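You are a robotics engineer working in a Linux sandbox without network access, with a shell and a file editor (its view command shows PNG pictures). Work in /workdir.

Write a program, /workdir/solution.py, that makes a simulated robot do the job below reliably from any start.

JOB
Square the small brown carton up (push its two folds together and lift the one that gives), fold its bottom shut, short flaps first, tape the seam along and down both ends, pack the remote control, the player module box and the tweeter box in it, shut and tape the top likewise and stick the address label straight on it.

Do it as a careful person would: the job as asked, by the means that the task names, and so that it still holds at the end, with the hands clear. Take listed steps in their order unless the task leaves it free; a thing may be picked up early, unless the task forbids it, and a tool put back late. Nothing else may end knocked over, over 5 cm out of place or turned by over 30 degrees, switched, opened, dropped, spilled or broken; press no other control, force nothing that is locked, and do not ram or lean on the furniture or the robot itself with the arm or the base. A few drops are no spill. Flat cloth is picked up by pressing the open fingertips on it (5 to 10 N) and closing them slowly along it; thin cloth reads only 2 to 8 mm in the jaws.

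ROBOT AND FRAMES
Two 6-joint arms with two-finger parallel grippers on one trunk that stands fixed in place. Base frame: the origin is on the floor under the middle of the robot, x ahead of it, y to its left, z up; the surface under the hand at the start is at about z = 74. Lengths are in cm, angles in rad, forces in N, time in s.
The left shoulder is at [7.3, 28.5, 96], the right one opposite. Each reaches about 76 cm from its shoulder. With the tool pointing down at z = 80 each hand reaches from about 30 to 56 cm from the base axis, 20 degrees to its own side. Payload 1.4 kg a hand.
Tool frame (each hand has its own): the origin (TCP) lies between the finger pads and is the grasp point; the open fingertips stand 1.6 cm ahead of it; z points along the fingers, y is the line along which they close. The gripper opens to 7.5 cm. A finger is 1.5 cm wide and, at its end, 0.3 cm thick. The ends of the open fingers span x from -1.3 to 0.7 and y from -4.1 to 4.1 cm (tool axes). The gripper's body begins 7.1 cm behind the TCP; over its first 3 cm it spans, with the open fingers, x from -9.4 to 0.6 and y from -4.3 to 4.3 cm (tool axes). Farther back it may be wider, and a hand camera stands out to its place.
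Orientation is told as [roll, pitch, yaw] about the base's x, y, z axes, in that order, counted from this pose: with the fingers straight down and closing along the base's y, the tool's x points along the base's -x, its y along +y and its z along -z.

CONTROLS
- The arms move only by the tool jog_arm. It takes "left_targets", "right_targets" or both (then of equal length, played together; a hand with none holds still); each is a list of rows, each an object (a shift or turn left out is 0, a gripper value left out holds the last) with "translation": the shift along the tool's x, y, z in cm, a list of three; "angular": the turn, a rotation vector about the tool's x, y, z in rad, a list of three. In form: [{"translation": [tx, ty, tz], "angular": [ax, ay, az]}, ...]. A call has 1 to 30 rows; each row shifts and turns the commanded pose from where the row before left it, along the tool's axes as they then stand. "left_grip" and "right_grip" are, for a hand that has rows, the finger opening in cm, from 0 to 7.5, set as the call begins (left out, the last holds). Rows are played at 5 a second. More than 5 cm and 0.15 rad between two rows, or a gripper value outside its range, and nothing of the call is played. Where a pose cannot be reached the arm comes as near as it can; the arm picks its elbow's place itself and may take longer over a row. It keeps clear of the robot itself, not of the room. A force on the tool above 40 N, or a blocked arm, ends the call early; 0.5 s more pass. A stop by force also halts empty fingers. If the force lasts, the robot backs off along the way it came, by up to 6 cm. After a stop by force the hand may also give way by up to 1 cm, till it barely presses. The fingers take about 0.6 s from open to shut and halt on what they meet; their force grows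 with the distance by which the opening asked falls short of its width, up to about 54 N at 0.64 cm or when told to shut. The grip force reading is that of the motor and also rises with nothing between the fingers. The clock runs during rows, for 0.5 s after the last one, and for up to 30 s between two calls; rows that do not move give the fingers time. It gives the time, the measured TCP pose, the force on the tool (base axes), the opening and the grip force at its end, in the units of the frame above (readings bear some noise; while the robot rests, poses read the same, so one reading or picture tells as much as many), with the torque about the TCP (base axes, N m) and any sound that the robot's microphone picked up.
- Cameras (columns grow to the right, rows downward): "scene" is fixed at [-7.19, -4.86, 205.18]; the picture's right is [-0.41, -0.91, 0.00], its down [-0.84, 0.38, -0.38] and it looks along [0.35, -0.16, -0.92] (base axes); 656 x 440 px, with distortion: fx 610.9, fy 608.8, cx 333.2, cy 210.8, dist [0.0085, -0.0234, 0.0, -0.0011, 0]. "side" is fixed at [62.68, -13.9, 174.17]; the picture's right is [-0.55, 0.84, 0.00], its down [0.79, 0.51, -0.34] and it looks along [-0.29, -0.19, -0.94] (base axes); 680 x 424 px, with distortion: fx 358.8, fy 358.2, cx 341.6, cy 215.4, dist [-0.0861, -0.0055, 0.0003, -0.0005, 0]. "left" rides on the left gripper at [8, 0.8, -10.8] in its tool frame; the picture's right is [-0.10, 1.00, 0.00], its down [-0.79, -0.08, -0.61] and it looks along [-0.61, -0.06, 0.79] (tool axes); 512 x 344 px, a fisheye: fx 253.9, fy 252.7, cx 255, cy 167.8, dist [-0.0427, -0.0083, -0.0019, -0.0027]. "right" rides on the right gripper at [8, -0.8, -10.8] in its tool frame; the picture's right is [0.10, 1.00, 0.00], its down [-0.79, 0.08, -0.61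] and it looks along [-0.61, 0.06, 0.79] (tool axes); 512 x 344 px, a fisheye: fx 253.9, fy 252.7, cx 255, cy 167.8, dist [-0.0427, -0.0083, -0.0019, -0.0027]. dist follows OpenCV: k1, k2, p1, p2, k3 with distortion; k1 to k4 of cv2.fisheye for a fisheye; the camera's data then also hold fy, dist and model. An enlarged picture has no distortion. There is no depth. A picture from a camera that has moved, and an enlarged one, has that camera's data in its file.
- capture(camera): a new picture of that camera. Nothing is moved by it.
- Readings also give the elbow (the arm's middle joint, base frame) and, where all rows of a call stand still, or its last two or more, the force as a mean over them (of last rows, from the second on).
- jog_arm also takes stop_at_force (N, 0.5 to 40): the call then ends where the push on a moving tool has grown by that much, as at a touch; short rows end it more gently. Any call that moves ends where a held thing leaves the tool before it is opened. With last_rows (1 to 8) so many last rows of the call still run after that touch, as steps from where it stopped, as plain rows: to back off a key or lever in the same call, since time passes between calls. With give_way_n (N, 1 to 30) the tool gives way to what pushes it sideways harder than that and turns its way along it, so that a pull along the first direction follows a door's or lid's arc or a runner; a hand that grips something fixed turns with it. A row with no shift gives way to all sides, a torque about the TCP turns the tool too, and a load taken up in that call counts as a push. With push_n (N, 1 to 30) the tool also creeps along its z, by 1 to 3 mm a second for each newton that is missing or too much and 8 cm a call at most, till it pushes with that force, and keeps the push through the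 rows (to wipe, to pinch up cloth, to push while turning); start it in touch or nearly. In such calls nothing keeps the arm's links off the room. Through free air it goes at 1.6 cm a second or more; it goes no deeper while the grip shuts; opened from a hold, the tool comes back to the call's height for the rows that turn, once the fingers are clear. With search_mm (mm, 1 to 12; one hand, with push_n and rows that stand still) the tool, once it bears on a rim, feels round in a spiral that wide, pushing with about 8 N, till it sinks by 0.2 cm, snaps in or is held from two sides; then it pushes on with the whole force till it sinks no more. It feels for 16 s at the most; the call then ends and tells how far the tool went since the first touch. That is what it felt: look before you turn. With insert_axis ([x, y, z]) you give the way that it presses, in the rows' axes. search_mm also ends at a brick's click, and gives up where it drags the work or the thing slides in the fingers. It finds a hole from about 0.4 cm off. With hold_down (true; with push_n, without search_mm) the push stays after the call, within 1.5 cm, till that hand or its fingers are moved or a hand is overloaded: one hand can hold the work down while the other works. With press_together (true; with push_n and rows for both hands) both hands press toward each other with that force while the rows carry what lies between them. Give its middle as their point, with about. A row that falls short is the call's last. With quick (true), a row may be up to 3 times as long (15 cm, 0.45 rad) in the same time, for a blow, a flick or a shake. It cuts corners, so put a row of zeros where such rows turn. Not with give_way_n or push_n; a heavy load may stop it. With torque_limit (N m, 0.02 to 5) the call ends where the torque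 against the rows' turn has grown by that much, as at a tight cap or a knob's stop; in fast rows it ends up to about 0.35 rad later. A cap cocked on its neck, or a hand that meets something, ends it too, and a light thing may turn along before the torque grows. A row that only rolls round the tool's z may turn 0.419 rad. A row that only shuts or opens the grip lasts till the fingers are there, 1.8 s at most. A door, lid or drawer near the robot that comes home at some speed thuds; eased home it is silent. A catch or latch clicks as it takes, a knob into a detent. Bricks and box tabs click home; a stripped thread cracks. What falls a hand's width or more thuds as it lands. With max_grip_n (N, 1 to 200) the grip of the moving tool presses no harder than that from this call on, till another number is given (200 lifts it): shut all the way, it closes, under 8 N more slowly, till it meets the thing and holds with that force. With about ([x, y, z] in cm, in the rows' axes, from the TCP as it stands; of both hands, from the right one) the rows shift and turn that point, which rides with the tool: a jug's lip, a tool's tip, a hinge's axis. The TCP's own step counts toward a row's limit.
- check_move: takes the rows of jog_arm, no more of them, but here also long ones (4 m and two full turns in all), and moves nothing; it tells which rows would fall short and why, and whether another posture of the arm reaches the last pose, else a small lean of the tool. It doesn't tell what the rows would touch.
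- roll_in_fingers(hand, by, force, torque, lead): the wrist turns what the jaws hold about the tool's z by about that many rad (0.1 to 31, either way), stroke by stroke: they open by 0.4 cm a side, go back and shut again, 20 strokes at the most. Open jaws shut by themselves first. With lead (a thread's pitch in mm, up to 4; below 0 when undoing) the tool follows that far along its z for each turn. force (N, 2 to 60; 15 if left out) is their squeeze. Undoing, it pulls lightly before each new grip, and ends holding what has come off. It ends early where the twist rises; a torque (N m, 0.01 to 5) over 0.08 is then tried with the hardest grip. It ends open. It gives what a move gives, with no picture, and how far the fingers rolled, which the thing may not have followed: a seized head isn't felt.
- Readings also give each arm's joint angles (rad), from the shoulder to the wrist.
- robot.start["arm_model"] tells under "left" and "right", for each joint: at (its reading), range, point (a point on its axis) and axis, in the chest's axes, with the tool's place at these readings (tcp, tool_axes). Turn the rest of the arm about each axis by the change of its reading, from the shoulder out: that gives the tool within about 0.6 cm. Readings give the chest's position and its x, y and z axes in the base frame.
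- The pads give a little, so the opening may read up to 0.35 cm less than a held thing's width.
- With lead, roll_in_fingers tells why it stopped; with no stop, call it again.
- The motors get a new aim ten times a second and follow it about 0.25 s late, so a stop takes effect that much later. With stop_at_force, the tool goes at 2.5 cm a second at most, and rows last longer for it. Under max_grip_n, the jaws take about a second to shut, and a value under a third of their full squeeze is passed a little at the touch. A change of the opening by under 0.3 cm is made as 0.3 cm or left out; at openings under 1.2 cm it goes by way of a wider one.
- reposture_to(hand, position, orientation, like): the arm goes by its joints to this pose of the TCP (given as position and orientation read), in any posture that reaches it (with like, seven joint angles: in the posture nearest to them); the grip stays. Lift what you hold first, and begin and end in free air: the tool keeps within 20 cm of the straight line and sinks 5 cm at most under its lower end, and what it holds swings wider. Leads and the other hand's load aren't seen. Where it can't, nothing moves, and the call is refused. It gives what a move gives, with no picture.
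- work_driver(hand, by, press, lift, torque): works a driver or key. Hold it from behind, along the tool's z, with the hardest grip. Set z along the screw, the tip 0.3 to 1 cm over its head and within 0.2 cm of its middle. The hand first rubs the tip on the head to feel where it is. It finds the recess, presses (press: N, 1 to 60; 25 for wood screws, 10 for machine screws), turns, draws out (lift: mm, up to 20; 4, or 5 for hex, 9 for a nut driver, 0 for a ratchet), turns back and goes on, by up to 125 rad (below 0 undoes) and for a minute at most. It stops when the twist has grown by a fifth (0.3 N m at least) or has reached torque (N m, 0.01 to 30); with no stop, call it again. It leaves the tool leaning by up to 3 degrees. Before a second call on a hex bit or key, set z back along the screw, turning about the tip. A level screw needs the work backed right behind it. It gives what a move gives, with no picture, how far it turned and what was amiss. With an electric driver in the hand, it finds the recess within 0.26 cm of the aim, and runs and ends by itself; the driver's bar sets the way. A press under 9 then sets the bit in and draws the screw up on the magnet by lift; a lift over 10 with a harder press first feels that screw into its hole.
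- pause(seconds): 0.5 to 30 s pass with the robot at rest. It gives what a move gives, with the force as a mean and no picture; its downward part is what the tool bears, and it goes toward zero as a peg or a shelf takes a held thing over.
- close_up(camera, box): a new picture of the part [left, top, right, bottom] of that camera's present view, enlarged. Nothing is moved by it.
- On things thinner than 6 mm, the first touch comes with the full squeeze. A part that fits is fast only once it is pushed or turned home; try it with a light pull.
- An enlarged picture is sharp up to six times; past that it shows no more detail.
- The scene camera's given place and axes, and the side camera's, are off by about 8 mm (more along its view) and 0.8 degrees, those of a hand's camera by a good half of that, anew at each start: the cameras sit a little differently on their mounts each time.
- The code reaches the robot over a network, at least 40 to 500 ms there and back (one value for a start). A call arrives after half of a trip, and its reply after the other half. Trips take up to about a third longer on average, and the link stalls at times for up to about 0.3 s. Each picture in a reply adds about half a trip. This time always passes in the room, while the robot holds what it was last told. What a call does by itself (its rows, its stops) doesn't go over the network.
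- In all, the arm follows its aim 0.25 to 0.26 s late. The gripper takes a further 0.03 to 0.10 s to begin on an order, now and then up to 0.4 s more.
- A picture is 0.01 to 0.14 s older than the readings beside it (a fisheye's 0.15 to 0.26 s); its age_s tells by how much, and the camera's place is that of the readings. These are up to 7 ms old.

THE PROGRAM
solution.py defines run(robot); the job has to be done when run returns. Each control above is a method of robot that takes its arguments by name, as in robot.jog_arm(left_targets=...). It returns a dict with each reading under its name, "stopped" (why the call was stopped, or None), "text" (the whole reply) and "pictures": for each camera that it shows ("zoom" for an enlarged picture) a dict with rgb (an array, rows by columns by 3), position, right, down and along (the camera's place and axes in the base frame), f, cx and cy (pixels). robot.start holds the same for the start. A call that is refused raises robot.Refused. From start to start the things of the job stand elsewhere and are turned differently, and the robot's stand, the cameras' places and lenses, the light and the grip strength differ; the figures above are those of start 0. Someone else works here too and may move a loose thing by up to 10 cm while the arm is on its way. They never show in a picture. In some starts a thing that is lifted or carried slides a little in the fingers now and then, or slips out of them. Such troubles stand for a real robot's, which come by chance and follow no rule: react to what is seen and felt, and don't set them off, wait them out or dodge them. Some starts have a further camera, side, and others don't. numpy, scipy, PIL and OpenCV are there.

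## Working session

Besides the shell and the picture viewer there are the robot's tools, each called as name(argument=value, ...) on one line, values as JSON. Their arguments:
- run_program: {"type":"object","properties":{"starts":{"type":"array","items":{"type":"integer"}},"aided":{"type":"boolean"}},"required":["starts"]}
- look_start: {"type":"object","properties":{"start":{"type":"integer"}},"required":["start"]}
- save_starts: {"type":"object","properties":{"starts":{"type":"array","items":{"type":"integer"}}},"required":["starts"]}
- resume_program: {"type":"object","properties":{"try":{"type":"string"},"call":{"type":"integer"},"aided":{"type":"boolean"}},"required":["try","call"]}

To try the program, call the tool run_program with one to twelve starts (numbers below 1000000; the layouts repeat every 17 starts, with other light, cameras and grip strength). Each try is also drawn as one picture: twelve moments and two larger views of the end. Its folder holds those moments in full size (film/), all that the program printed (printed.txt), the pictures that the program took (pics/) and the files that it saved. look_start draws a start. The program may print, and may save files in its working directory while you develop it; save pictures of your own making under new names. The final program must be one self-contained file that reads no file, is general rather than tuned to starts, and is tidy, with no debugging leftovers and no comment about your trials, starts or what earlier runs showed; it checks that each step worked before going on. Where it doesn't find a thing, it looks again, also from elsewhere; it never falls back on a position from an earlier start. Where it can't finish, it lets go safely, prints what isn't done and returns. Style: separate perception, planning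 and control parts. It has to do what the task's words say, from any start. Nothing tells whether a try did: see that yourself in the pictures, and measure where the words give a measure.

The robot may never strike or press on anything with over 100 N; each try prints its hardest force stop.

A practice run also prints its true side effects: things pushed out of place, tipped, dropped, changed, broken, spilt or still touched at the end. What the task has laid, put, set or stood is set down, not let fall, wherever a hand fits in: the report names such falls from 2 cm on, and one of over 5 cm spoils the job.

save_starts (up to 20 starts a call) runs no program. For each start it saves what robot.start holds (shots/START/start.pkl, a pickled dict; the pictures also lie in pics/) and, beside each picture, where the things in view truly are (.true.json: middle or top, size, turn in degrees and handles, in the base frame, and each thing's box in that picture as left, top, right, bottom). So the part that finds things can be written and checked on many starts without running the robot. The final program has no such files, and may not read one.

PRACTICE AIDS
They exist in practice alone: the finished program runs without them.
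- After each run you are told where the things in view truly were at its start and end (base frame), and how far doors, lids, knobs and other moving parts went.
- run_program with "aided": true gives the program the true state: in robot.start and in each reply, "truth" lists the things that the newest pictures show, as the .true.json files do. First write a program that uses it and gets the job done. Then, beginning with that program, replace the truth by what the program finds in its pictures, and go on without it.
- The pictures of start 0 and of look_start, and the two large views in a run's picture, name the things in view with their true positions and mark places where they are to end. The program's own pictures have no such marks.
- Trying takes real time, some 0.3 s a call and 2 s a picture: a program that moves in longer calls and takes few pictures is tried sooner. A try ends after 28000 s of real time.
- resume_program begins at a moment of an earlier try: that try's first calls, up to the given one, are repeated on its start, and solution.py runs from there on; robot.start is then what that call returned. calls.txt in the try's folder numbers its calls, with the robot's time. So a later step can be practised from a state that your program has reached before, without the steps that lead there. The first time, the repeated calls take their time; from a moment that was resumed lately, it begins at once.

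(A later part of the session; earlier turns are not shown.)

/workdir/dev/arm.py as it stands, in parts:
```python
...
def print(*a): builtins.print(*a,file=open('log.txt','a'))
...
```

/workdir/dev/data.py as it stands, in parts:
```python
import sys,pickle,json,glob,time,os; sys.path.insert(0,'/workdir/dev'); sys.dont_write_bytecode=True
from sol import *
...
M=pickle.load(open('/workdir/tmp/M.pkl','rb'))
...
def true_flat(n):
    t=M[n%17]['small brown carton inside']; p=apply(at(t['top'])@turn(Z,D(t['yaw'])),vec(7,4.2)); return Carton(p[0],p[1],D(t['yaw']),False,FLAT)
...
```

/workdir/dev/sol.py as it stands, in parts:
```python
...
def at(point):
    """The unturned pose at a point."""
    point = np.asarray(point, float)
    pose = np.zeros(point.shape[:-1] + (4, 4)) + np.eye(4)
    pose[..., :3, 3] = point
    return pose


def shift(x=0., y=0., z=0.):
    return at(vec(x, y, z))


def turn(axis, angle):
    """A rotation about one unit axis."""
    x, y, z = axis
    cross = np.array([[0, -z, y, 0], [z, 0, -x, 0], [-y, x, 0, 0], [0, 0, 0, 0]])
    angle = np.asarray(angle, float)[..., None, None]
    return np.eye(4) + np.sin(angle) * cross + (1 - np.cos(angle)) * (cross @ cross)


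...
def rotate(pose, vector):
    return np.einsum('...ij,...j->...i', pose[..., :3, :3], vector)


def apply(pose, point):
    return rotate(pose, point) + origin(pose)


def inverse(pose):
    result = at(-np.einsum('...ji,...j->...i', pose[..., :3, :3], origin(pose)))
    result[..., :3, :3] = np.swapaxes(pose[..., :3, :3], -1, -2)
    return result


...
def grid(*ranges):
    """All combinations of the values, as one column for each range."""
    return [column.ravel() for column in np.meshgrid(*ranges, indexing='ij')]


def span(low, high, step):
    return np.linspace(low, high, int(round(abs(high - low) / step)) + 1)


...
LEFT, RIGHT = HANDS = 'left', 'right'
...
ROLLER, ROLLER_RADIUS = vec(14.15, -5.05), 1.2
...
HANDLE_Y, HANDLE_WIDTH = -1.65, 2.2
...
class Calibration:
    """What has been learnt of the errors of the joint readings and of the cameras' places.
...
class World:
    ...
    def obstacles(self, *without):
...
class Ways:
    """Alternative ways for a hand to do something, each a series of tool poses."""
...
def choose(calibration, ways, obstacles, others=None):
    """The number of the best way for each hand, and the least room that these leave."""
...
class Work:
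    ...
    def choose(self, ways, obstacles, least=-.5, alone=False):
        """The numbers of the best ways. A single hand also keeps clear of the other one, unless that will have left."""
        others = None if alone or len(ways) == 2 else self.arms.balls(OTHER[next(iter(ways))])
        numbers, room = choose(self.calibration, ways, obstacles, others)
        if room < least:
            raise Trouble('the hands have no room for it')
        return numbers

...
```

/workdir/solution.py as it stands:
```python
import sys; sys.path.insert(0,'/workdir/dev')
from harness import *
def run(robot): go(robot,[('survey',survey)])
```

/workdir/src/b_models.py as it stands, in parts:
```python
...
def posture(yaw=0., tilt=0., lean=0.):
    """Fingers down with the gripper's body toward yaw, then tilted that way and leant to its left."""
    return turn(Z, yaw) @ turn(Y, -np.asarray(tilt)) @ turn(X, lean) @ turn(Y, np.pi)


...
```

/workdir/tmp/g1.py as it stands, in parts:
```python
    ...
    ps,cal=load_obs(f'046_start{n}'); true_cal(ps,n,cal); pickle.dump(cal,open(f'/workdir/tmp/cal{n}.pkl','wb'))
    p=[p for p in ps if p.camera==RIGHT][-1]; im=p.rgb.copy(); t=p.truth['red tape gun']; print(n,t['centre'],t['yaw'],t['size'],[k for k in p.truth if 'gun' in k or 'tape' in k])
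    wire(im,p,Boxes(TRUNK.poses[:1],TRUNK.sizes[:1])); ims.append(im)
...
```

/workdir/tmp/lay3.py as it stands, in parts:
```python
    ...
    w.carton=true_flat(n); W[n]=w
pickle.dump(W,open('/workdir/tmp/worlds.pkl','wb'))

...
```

View /workdir/tmp/a.png

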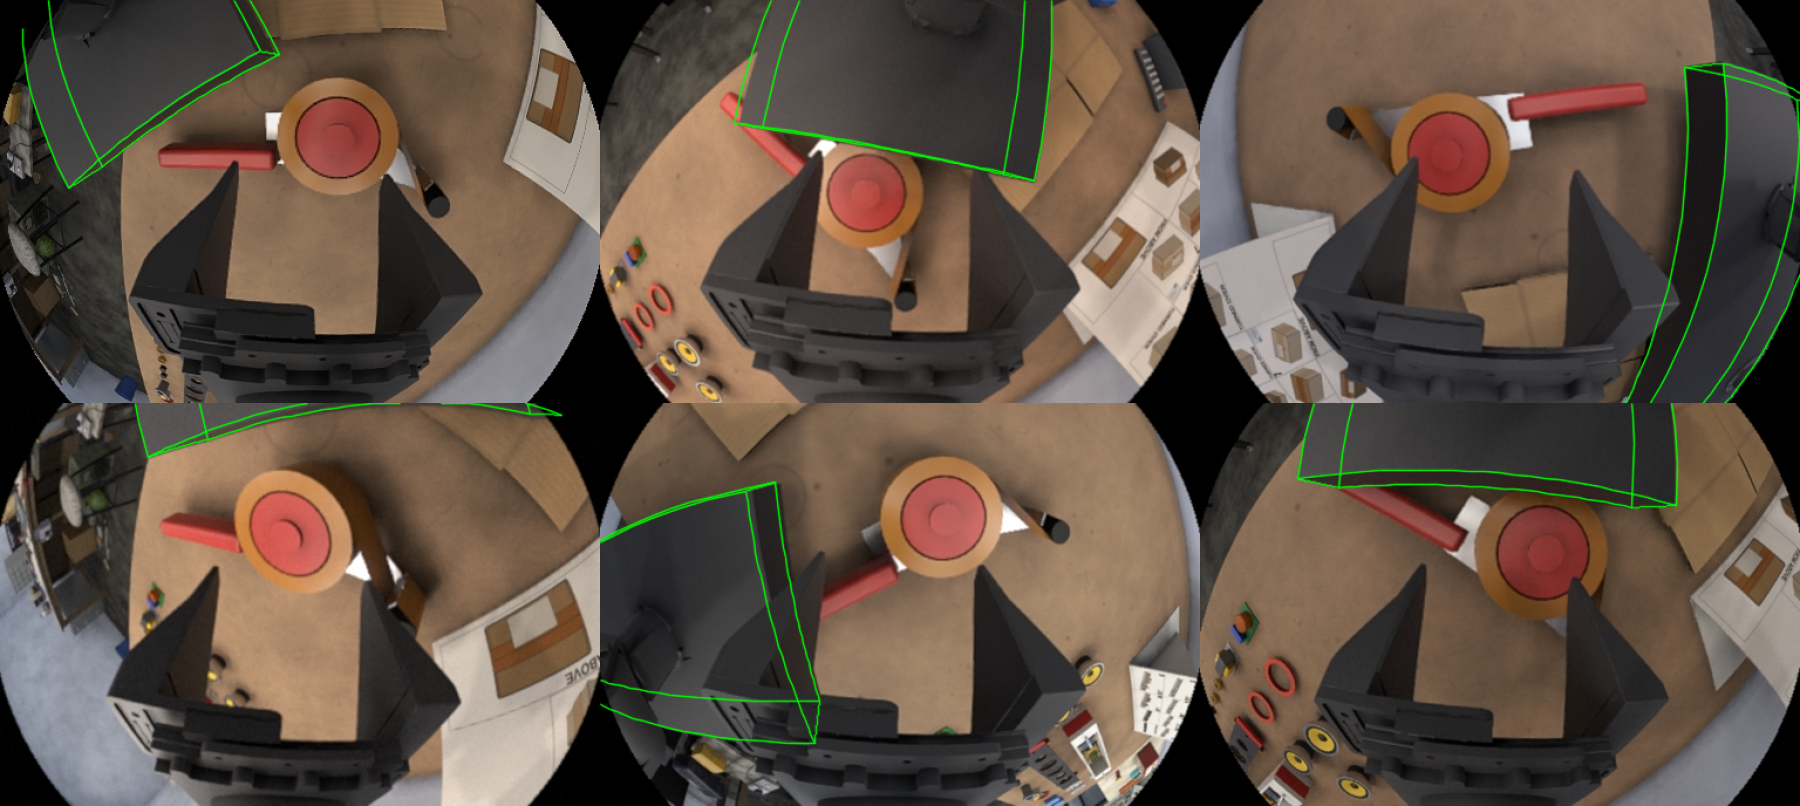

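```bash
cd /workdir && cat > tmp/g2.py <<'E'
import sys; sys.path.insert(0,'/workdir/dev')
from data import *
W=pickle.load(open('/workdir/tmp/worlds.pkl','rb')); cal=Calibration()
for n,w in W.items():
    G=w.places['tape gun']@shift(z=2.9); ob=w.obstacles('tape gun'); out=[]
    for nm,g,f in(('R',grid([-3.6,-4.5],span(0,.4,.1),[0]),lambda x,t,l:shift(x,HANDLE_Y,-.6)@turn(X,l)@posture(np.pi,-t)),
                 ('R+',grid([-3.6,-5,-7],span(-.4,.5,.1),span(-.3,.3,.15)),lambda x,t,l:shift(x,HANDLE_Y,-.6)@turn(X,l)@posture(np.pi,-t)),
                 ('N',grid([-5.6,-7],span(.1,.7,.1),span(-.3,.3,.15)),lambda x,t,l:shift(x,HANDLE_Y,-.6)@turn(X,l)@posture(0,t)),
                 ('Nfar',grid([-9,-11,-13],span(-.2,.7,.1),span(-.3,.3,.15)),lambda x,t,l:shift(x,HANDLE_Y,-.6)@turn(X,l)@posture(0,t)),
                 ('roller',grid(span(-3,3,.5),span(-.2,.2,.1),span(-.2,.2,.1)),lambda x,t,l:at(ROLLER+Z)@posture(x,t,l))):
        T=G@f(*g); k,room=choose(cal,{RIGHT:Ways([T,shift(z=4)@T],4)},ob); out.append(f'{nm} {room:5.1f} '+' '.join(f'{v[k[RIGHT]]:4.1f}' for v in g))
    print(f'{n:2}',*out,sep=' | ')
E
python3 tmp/g2.py
```

```text
 0 | R   0.2 -3.6  0.0  0.0 | R+   1.8 -3.6  0.1  0.3 | N   3.0 -5.6  0.1  0.3 | Nfar   3.0 -9.0 -0.2  0.1 | roller   3.0 -2.5 -0.1  0.0
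 1 | R   3.0 -3.6  0.2  0.0 | R+   3.0 -3.6  0.1  0.3 | N   3.0 -5.6  0.1  0.1 | Nfar   3.0 -9.0 -0.2 -0.1 | roller   3.0 -2.5 -0.1  0.0
 2 | R  -4.9 -4.5  0.4  0.0 | R+  -1.9 -7.0  0.5  0.3 | N   2.8 -5.6  0.1  0.3 | Nfar   3.0 -9.0 -0.2 -0.3 | roller   3.0 -2.0 -0.2 -0.1
 3 | R  -3.1 -4.5  0.4  0.0 | R+  -1.5 -7.0  0.5  0.3 | N   3.0 -5.6  0.1 -0.3 | Nfar   3.0 -9.0 -0.2 -0.3 | roller   2.4  1.0  0.2 -0.2
 4 | R   3.0 -3.6  0.0  0.0 | R+   3.0 -3.6 -0.2  0.0 | N   3.0 -5.6  0.1 -0.3 | Nfar   3.0 -9.0 -0.2 -0.3 | roller   3.0 -2.5 -0.2 -0.2
 5 | R   2.8 -4.5  0.4  0.0 | R+   3.0 -5.0  0.4  0.1 | N   3.0 -5.6  0.1 -0.3 | Nfar   3.0 -9.0 -0.2 -0.3 | roller   3.0 -2.5 -0.1  0.0
 6 | R  -4.2 -4.5  0.4  0.0 | R+  -3.2 -5.0  0.1  0.3 | N  -0.2 -5.6  0.1  0.0 | Nfar   2.1 -9.0 -0.2  0.0 | roller   3.0  0.0  0.2  0.1
 7 | R  -2.4 -3.6  0.1  0.0 | R+  -0.5 -7.0  0.3  0.3 | N  -0.3 -5.6  0.1  0.3 | Nfar  -0.5 -13.0  0.3  0.3 | roller   3.0 -2.5  0.1 -0.2
 8 | R   3.0 -3.6  0.0  0.0 | R+   3.0 -3.6 -0.4 -0.1 | N   3.0 -5.6  0.1 -0.3 | Nfar   3.0 -9.0 -0.2 -0.3 | roller   3.0 -3.0 -0.2 -0.2
 9 | R  -4.8 -4.5  0.4  0.0 | R+  -2.7 -7.0  0.5  0.3 | N   3.0 -5.6  0.1 -0.3 | Nfar   3.0 -9.0 -0.2 -0.3 | roller   3.0 -2.0 -0.1  0.1
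10 | R  -4.6 -4.5  0.4  0.0 | R+  -1.7 -7.0  0.5  0.3 | N   3.0 -5.6  0.1  0.1 | Nfar   3.0 -9.0 -0.2 -0.1 | roller   3.0 -2.0 -0.2 -0.1
11 | R   2.4 -3.6  0.2  0.0 | R+   3.0 -3.6  0.2  0.3 | N   3.0 -5.6  0.1  0.1 | Nfar   3.0 -9.0 -0.2 -0.1 | roller   3.0 -2.5 -0.2 -0.2
12 | R  -4.7 -4.5  0.4  0.0 | R+  -2.6 -7.0  0.5  0.3 | N   3.0 -5.6  0.1 -0.3 | Nfar   3.0 -9.0 -0.2 -0.3 | roller   3.0 -2.0 -0.1  0.1
13 | R   1.4 -3.6  0.2  0.0 | R+   3.0 -7.0  0.0  0.3 | N   3.0 -5.6  0.1  0.1 | Nfar   3.0 -9.0 -0.2  0.1 | roller   3.0 -2.5 -0.1  0.0
14 | R   0.6 -3.6  0.4  0.0 | R+   1.5 -3.6  0.4  0.3 | N   3.0 -5.6  0.1  0.3 | Nfar   3.0 -9.0 -0.2  0.1 | roller   3.0 -2.0 -0.2  0.0
15 | R   3.0 -3.6  0.0  0.0 | R+   3.0 -3.6 -0.4 -0.3 | N   2.3 -5.6  0.1  0.3 | Nfar   2.6 -9.0 -0.2  0.3 | roller   3.0 -3.0 -0.2 -0.2
16 | R  -3.8 -4.5  0.2  0.0 | R+  -0.1 -3.6 -0.4  0.3 | N   0.6 -5.6  0.1  0.3 | Nfar  -0.3 -9.0 -0.2  0.3 | roller   3.0 -2.5  0.1  0.1
```

```bash
cd /workdir && python3 - <<'E'
import sys; sys.path.insert(0,'/workdir/dev')
from data import *
T=M[12]; F=inverse(true_flat(12).foot)
for k,t in T.items():
    if 'carton' in k and 'leaflet' not in k and ('flap' not in k or 'bottom' in k): print(k[18:],{a:(apply(F,np.array(v)).round(2).tolist() if a in('centre','pivot','top','handle') else rotate(F,np.array(v)).round(2).tolist() if a=='axis' else v) for a,v in t.items() if a not in('name','box')})
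E
cut -c1-200 runs/013_start12/log.txt | tail -22; grep -v '^import\|^from' runs/013_start12/solution.py | cut -c1-240 | tail -16
```

```text
 inside {'top': [-7.0, -4.2, 7.3], 'size': [18.8, 12.8], 'yaw': -110.0}
 back bottom flap {'centre': [7.03, -8.25, 1.1], 'handles': [[33.4, -11.2, 75.1]], 'moves': 'turns', 'axis': [1.0, 0.0, 0.0], 'pivot': [6.99, -4.64, 1.1], 'now': 0.0, 'shut_open': [90.0, 0.0]}
 right bottom flap {'centre': [10.05, -7.78, 0.4], 'handles': [[34.6, -9.1, 74.3]], 'moves': 'turns', 'axis': [-1.0, -0.01, -0.03], 'pivot': [10.05, -4.27, 0.4], 'now': -0.0, 'shut_open': [90.0, 0.0]}
 front bottom flap {'centre': [-6.98, -8.34, 0.2], 'handles': [[40.2, 8.0, 74.2]], 'moves': 'turns', 'axis': [-1.0, -0.0, 0.0], 'pivot': [-7.02, -4.74, 0.2], 'now': 0.0, 'shut_open': [90.0, 0.0]}
 left bottom flap {'centre': [-10.0, -7.95, 0.8], 'handles': [[39.8, 5.6, 74.9]], 'moves': 'turns', 'axis': [1.0, 0.01, 0.03], 'pivot': [-10.03, -4.35, 0.8], 'now': 0.0, 'shut_open': [90.0, 0.0]}
 back wall {'centre': [6.96, 0.14, 1.1], 'moves': 'turns', 'axis': [0.0, -1.0, 0.0], 'pivot': [16.92, 0.25, 0.9], 'now': 178.0, 'shut_open': [90.0, 0.0]}
 left wall {'centre': [-10.03, 0.02, 0.8], 'moves': 'turns', 'axis': [0.0, -1.0, 0.0], 'pivot': [-3.04, 0.12, 0.9], 'now': 2.0, 'shut_open': [90.0, 0.0]}
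 right wall {'centre': [10.03, 0.19, 0.4], 'moves': 'turns', 'axis': [0.0, -1.0, 0.0], 'pivot': [2.91, 0.15, 0.3], 'now': 2.0, 'shut_open': [90.0, 0.0]}
    [array([-9.3,  0.2,  0.4]), array([23.2,  0.5,  4. ])] [10.   0.   0.4]
MARK  call 54 t 101.7
55 30  l p[42.4 10.  75.7] e[-0.  -0.8 -0. ] a0.5 F[1. 4. 0.] g0.0| r p[ 33.  -21.8  81.7] e[ 0.1  0.1 -0.5] a0.8 F[-6. -7. -1.] g0.0  Lw=8
    [array([-9.7,  0.2,  0.3]), array([22.7,  0. ,  6.1])] [10.   0.   0.4]
MARK  call 55 t 103.0
56 45  l p[42.7 10.6 75.7] e[ 0.2 -0.2  0. ] a0.9 F[ 2.  2. -0.] g0.0| r p[ 33.1 -20.5  84.5] e[-0.4 -0.8 -0.5] a2.0 F[-0. -5. -1.] g0.0  Lw=6
    [array([-10.4,   0.3,   0.3]), array([21.5, -0.2,  8.9])] [10.   0.   0.4]
MARK  call 57 t 104.4
58 60  l p[42.8 11.1 75.7] e[0.3 0.2 0. ] a0.9 F[-0.  4.  2.] g0.0| r p[ 33.  -19.1  86.9] e[-1.3 -2.3 -0.3] a5.4 F[-4. -9.  1.] g0.0  Lw=6
    [array([-10.8,   0.3,   0.3]), array([20.3, -0.7, 11.3])] [10.   0.   0.4]
MARK  call 58 t 106.6
59 75  l p[43.  11.5 75.7] e[0.5 0.5 0. ] a1.5 F[-2.  5.  3.] g0.0| r p[ 33.1 -17.7  88.5] e[-2.3 -4.2  0.1] a10.7 F[ -7. -13.   3.] g0.0  Lw=14
    [array([-11.2,   0.3,   0.3]), array([19.1, -1.1, 12.9])] [10.   0.   0.4]
MARK  call 59 t 108.1
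60 90  l p[42.9 11.2 75.7] e[0.4 0.3 0.1] a1.7 F[-1.  3.  1.] g0.0| r p[ 36.5 -10.1  88.7] e[ 0.2 -0.1 -0.2] a0.3 F[-4. -4.  0.] g0.0  Lw=84
    [array([-10.9,   0.4,   0.4]), array([10.6,  0.2, 13.1])] [10.   0.   0.4]
MARK  call 61 t 109.7
62 100  l p[42.9 11.1 75.7] e[0.4 0.1 0.1] a1.0 F[6. 3. 0.] g0.0| r p[37.3 -7.3 88.3] e[ 0.3  0.3 -0.2] a1.1 F[-9. -8.  0.] g0.0  Lt=3 Lw=98 Rw=98
    [array([-10.7,   0.4,   0.4]), array([ 7.6,  0.2, 12.7])] [8.78 0.27 0.4 ]
MARK  call 62 t 111.6
64 free  l p[42.5 10.3 75.8] e[-0.  -0.7  0.2] a1.2 F[-1.  2.  1.] g0.0| r p[ 34.8 -16.1  91.4] e[ 0.2  0.1 -0.2] a0.3 F[5. 2. 0.] g0.0  Ft=1 Lt=1 Lw=43 Rw=43
65 later  l p[42.5 10.3 75.8] e[-0.  -0.7  0.2] a1.2 F[-0.  1.  0.] g0.0| r p[ 34.8 -16.1  91.3] e[ 0.2  0.1 -0.3] a0.3 F[2. 1. 0.] g0.0  Ft=1 Lt=1 Lw=43 Rw=43
    b=begin(robot,FROM)
    F=frame(b); u,v=F[:3,0],F[:3,1]; yaw=np.arctan2(v[1],v[0]); print(F[:3,3],yaw)
    def tip(h,uu,zz,lean):
        R=down([0,0,0],yaw,.0,lean)[:3,:3]; p=app(F,[uu,0,zz])
        return pose(p-R@TIP,R)
    for h in H: print(h,app(inv(F),app(b.true(h),TIP)))
    for th,f in((12,18),(20,10),(30,6),(45,4),(60,4),(75,4),(90,4),(100,4)):
        t=np.radians(th); c=vec(10+14.3*np.cos(t),.3+14.3*np.sin(t)); d=unit(c-[-10,.3]); D=d[0]*u+d[1]*Z
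        b.move({'left':push(tip('left',-10.5,.3,-.4-.1*t),f*u*d[0]-Z),'right':push(tip('right',c[0]+.5,c[1]-.6-.5*t,0),-f*D)},step=1.5)
        b.show(f'{th}'); print('   ',[app(inv(F),app(b.true(h),TIP)).round(1) for h in H],app(inv(F),b.truth['C right wall']['pivot']))
        if th in(45,90): b.snap('scene')
        b.mark()
    b.snap('side')
    b.move({'right':push(tip('right',17,16,0),0*u)},step=1.5); b.show('free')
    b.call('pause',seconds=5); b.show('later')
    b.snap('right'); b.snap('scene')
```

```bash
cd /workdir && for r in 029 034 038 041; do echo "#### $r"; grep -v '^import\|^from' runs/${r}_start12/solution.py | grep -v 'def show\|print(b.n\|print(.  ' | cut -c1-250; done
```

```text
#### 029
FROM=('026_start12',98)
def run(robot):
    b=begin(robot,FROM)
    b.snap('side'); c,yaw,a=tube_state(b); F=pose([*c[:2],74+11.9+4.9],rot(Z*yaw)); u,v=F[:3,0],F[:3,1]
        b.snap('side'); c,yw,a=tube_state(b)
    def long(s,du,lean,th,r=5.8,out=0,f=0,dz=0,fz=0,tilt=.3):
        t=np.radians(th); return push(place(F,[du,s*(7.15-r*np.sin(t)+(.9+out)*np.cos(t)),dz+r*np.cos(t)+(.3+out)*np.sin(t)],ori(90,tilt,lean)),f*(-s*np.cos(t)*v-np.sin(t)*Z)-fz*Z)
    def at(p,f=0,tilt=.2,lean=0,yaw=90): return push(place(F,p,ori(yaw,tilt,lean)),-f*Z)
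    b.move({'left':[at([-7,0,6],lean=-.6),at([-6.9,0,1.6],1,lean=-.6),at([-6.4,0,-.3],7,lean=-.6)],'right':at([8,0,11],lean=.2)},grip={'right':7.5},step=2); show('left flat')
    b.move({'right':[at([.7,.8,8],tilt=.12),at([.7,.8,3.6],tilt=.12)]},step=2); show('above'); b.snap('right')
    b.move({'right':[at([.7,.8,2.7],2,tilt=.12),at([.2,.8,1.3],4,tilt=.12),at([0,.8,-.4],6,tilt=.12)]},step=1); show('both'); b.snap('right')
    b.move({'right':at([0,.8,-.6],9,tilt=.12),'left':[at([-7,0,3],lean=-.6),at([-11,-4,10],lean=-.6,tilt=.3)]},step=2); show('left off')
    b.move({'left':[long(-1,-6,-.6,0,out=2,dz=4,tilt=.5),long(-1,-6,-.6,0,out=1,tilt=.5)]},step=2); show('at near')
    b.zoom('side',F[:3,3],16); b.mark()
    for a in (15,30,50):
        b.move({'left':long(-1,-6,-.6,a,f=min(a/5,6),fz=2,tilt=.5)},step=1); show(a)
    b.move({'right':[at([0,1.5,5],tilt=.2),at([5,4,11],lean=.3,tilt=.35)]},step=2); show('holder gone')
    b.move({'left':[long(-1,-6,-.6,a,f=7,fz=2,tilt=.5) for a in (65,80,92)]},step=1); show('near shut')
    b.move({'right':[long(1,3,.6,0,out=2,dz=3,tilt=.4),long(1,3,.6,0,out=1,tilt=.4)]},step=2,grip={'right':0}); show('at far'); b.mark()
    for a in (15,30,50,70,92):
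        b.move({'right':long(1,3,.6,a,f=min(a/5,6),fz=2,tilt=.4)},step=1); show(a)
    b.zoom('side',F[:3,3],16); b.mark()
#### 034
FROM=('029_start12',112)
def run(robot):
    b=begin(robot,FROM); report(b,'start'); F=top_frame(b); lam=1.2
    b.move({'left':[F@pose([-8,-3,2])@inv(F)@b.aim['left'],corner(F,lam,0,back=6)]},grip={'left':4.5},hold=1); report(b,'pre'); b.snap('left')
    b.move({'left':corner(F,lam,0)},step=2,hold=1); b.snap('left')
    b.grip('left',0); report(b,'pinched'); b.mark()
    for phi in(.3,.6,.9):
        b.move({'left':[corner(F,lam,p) for p in np.arange(phi-.2,phi+.01,.1)]},hold=1); report(b,phi)
    b.zoom('side',F[:3,3],18); b.mark()
    b.move({'right':(up(10)@b.aim['right'],np.zeros(6))},hold=1); report(b,'holder gone')
    for phi in(1.1,1.3):
        b.move({'left':[corner(F,lam,p) for p in np.arange(phi-.1,phi+.01,.1)]},hold=1); report(b,phi)
    b.zoom('side',F[:3,3],18); b.mark()
#### 038
FROM=('037_start12',146)
def run(robot):
    b=begin(robot,FROM); F=pose([40.9,-2.6,90.8],rot(Z*np.radians(-90)))
    far=lambda p,back=0: corner(F@FLIP,1.2,p,du=8.6,r=5.2,back=back)
    b.move({'right':[far(1.12),far(.68)],'left':up(3)@b.aim['left']},grip={'right':1.6,'left':0},hold=1); b.move({'right':far(.68,6)},step=2); brief(b,'free'); F=top_frame(b)
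    for t in(36,90): print(audit(shut_long(F,t)))
    b.move({'right':up(6)@far(.68,6)}); b.move(shut_long(F,36,out=1.2,dz=3),grip={'right':0}); b.move(shut_long(F,36,out=.8),step=1.5,hold=1); brief(b,'ready')
    for t,f in((40,1.5),(50,5),(60,8.5),(72,9.5),(84,10),(92,11)):
        b.move(shut_long(F,t,f),step=.7); brief(b,t)
    b.move(seq([shut_long(F,t,f) for t,f in((85,6),(70,3),(55,0))]+[shut_long(F,50,out=1,dz=3)]),step=1); brief(b,'free'); F1=top_frame(b)
    S=lambda z,f=0: push(place(F1,[-4,0,z],ori(0,.8),HEEL),-f*Z,HEEL)
    b.move({'left':S(7),'right':[F@pose([8,0,3])@inv(F)@b.aim['right'],down([38,-30,104],0,.3)]},grip={'left':7.5}); brief(b,'over'); b.mark()
    b.move({'left':S(2.6,2)},step=1); brief(b,'straddle')
    for w,z,f in((6,2,8),(4.6,1.2,13),(3.6,.5,17),(3.,.2,19)):
        b.move({'left':S(z,f)},step=.5); b.grip('left',w); brief(b,(w,z,f))
    b.snap('left'); b.zoom('side',F[:3,3],18); b.mark()
    if min(b.truth[f'C {k} bottom flap']['now'] for k in('front','back'))<80: return
    Tg=gun_grip(-5.6,.45); G=gun_frame(b.truth['red tape gun'])
    b.move({'right':[up(12)@G@Tg,up(5)@G@Tg]},grip={'right':5.5}); b.snap('side'); G=gun_frame(b.truth['red tape gun']); b.move({'right':G@Tg},step=1.5)
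    b.grip('right',0); r=b.move({'right':gun_load(up(4)@G,Tg)},step=1.5,hold=2)
    if r['stopped']: return
    G=pose([38,-48,76.9],rot(Z*np.radians(-112)))
    r=b.move({'right':[gun_load(up(4)@G,Tg),gun_load(up(1)@G,Tg)]},turn=.1)
    if r['stopped']: return
    b.move({'right':(G@Tg,O)},step=.5); b.grip('right',5.5); b.move({'right':up(9)@G@Tg}); b.snap('side')
    G=gun_frame(b.truth['red tape gun']); Tg=gun_gripR(-3.6,0)
    b.move({'right':joint_path(b,'right',up(9)@G@Tg)}); b.move({'right':G@Tg},step=1.5); b.mark('R open')
    b.grip('right',0); r=b.move({'right':gun_load(up(18)@G,Tg)},step=2)
    if r['stopped']: return
    F=top_frame(b); W=gun_pose(app(F,[15,0,-2]),-F[:3,0],-85)
    b.move({'right':joint_path(b,'right',pose([0,-8,0])@W@Tg)},turn=.08); b.move({'right':gun_load(pose([0,-8,0])@W,Tg)},hold=2); brief(b,'upright'); b.zoom('side',app(F,[12,0,5]),22); b.mark('upright')
#### 041
FROM=('039_start12',212)
def run(robot):
    b=begin(robot,FROM); F=top_frame(b); u,v=F[:3,0],F[:3,1]; Tg=gun_gripR(-3.6,0)
    W=lambda uu,z,g,fu=0,fz=0: gun_load(gun_pose(app(F,[uu,0,z]),-u,g),Tg,fu*u+fz*Z)
    L=lambda t:gunlog(b,t,Tg,F); rol=lambda:app(inv(F),app(b.true('right')@inv(Tg),ROLLER))
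    b.move({'right':W(11.6,-1.8,-85,-6)},step=.5); L('up')
    b.move({'right':[W(11.2,-1,-85,-2),W(11.2,1,-85,-2,2),W(9.5,2.2,-85,-1,1),W(7.5,2.2,-85,-1,0)]},step=.5); L('over')
    if rol()[0]>9.3: return
    for f in(2,5,8,12): b.move({'right':W(7.5,1.3,-85,-1,-f)},step=.5); L(f)
    b.move({'right':W(4,1.3,-85,-1,-12)},step=.5); L('u4'); b.zoom('side',app(F,[6,0,0]),14); b.mark()
    T=b.aim['left']; b.move({'left':[(up(1)@T,O),up(4)@T]},step=1); b.move({'left':down([24,32,100],0,0)}); L('left away')
    for uu,g in((4,-70),(2,-70),(2,-55),(0,-55),(0,-40),(-2,-40)):
        b.move({'right':W(uu,1.3,g,-1,-12)},step=.6); L((uu,g))
        if rol()[2]<0: return
    b.zoom('side',app(F,[0,0,0]),16); b.mark()
    for z in(2.5,4,6,9): b.move({'right':W(-2,z,-45)},step=.7); L(z); b.zoom('side',app(F,[2,0,0]),14)
```

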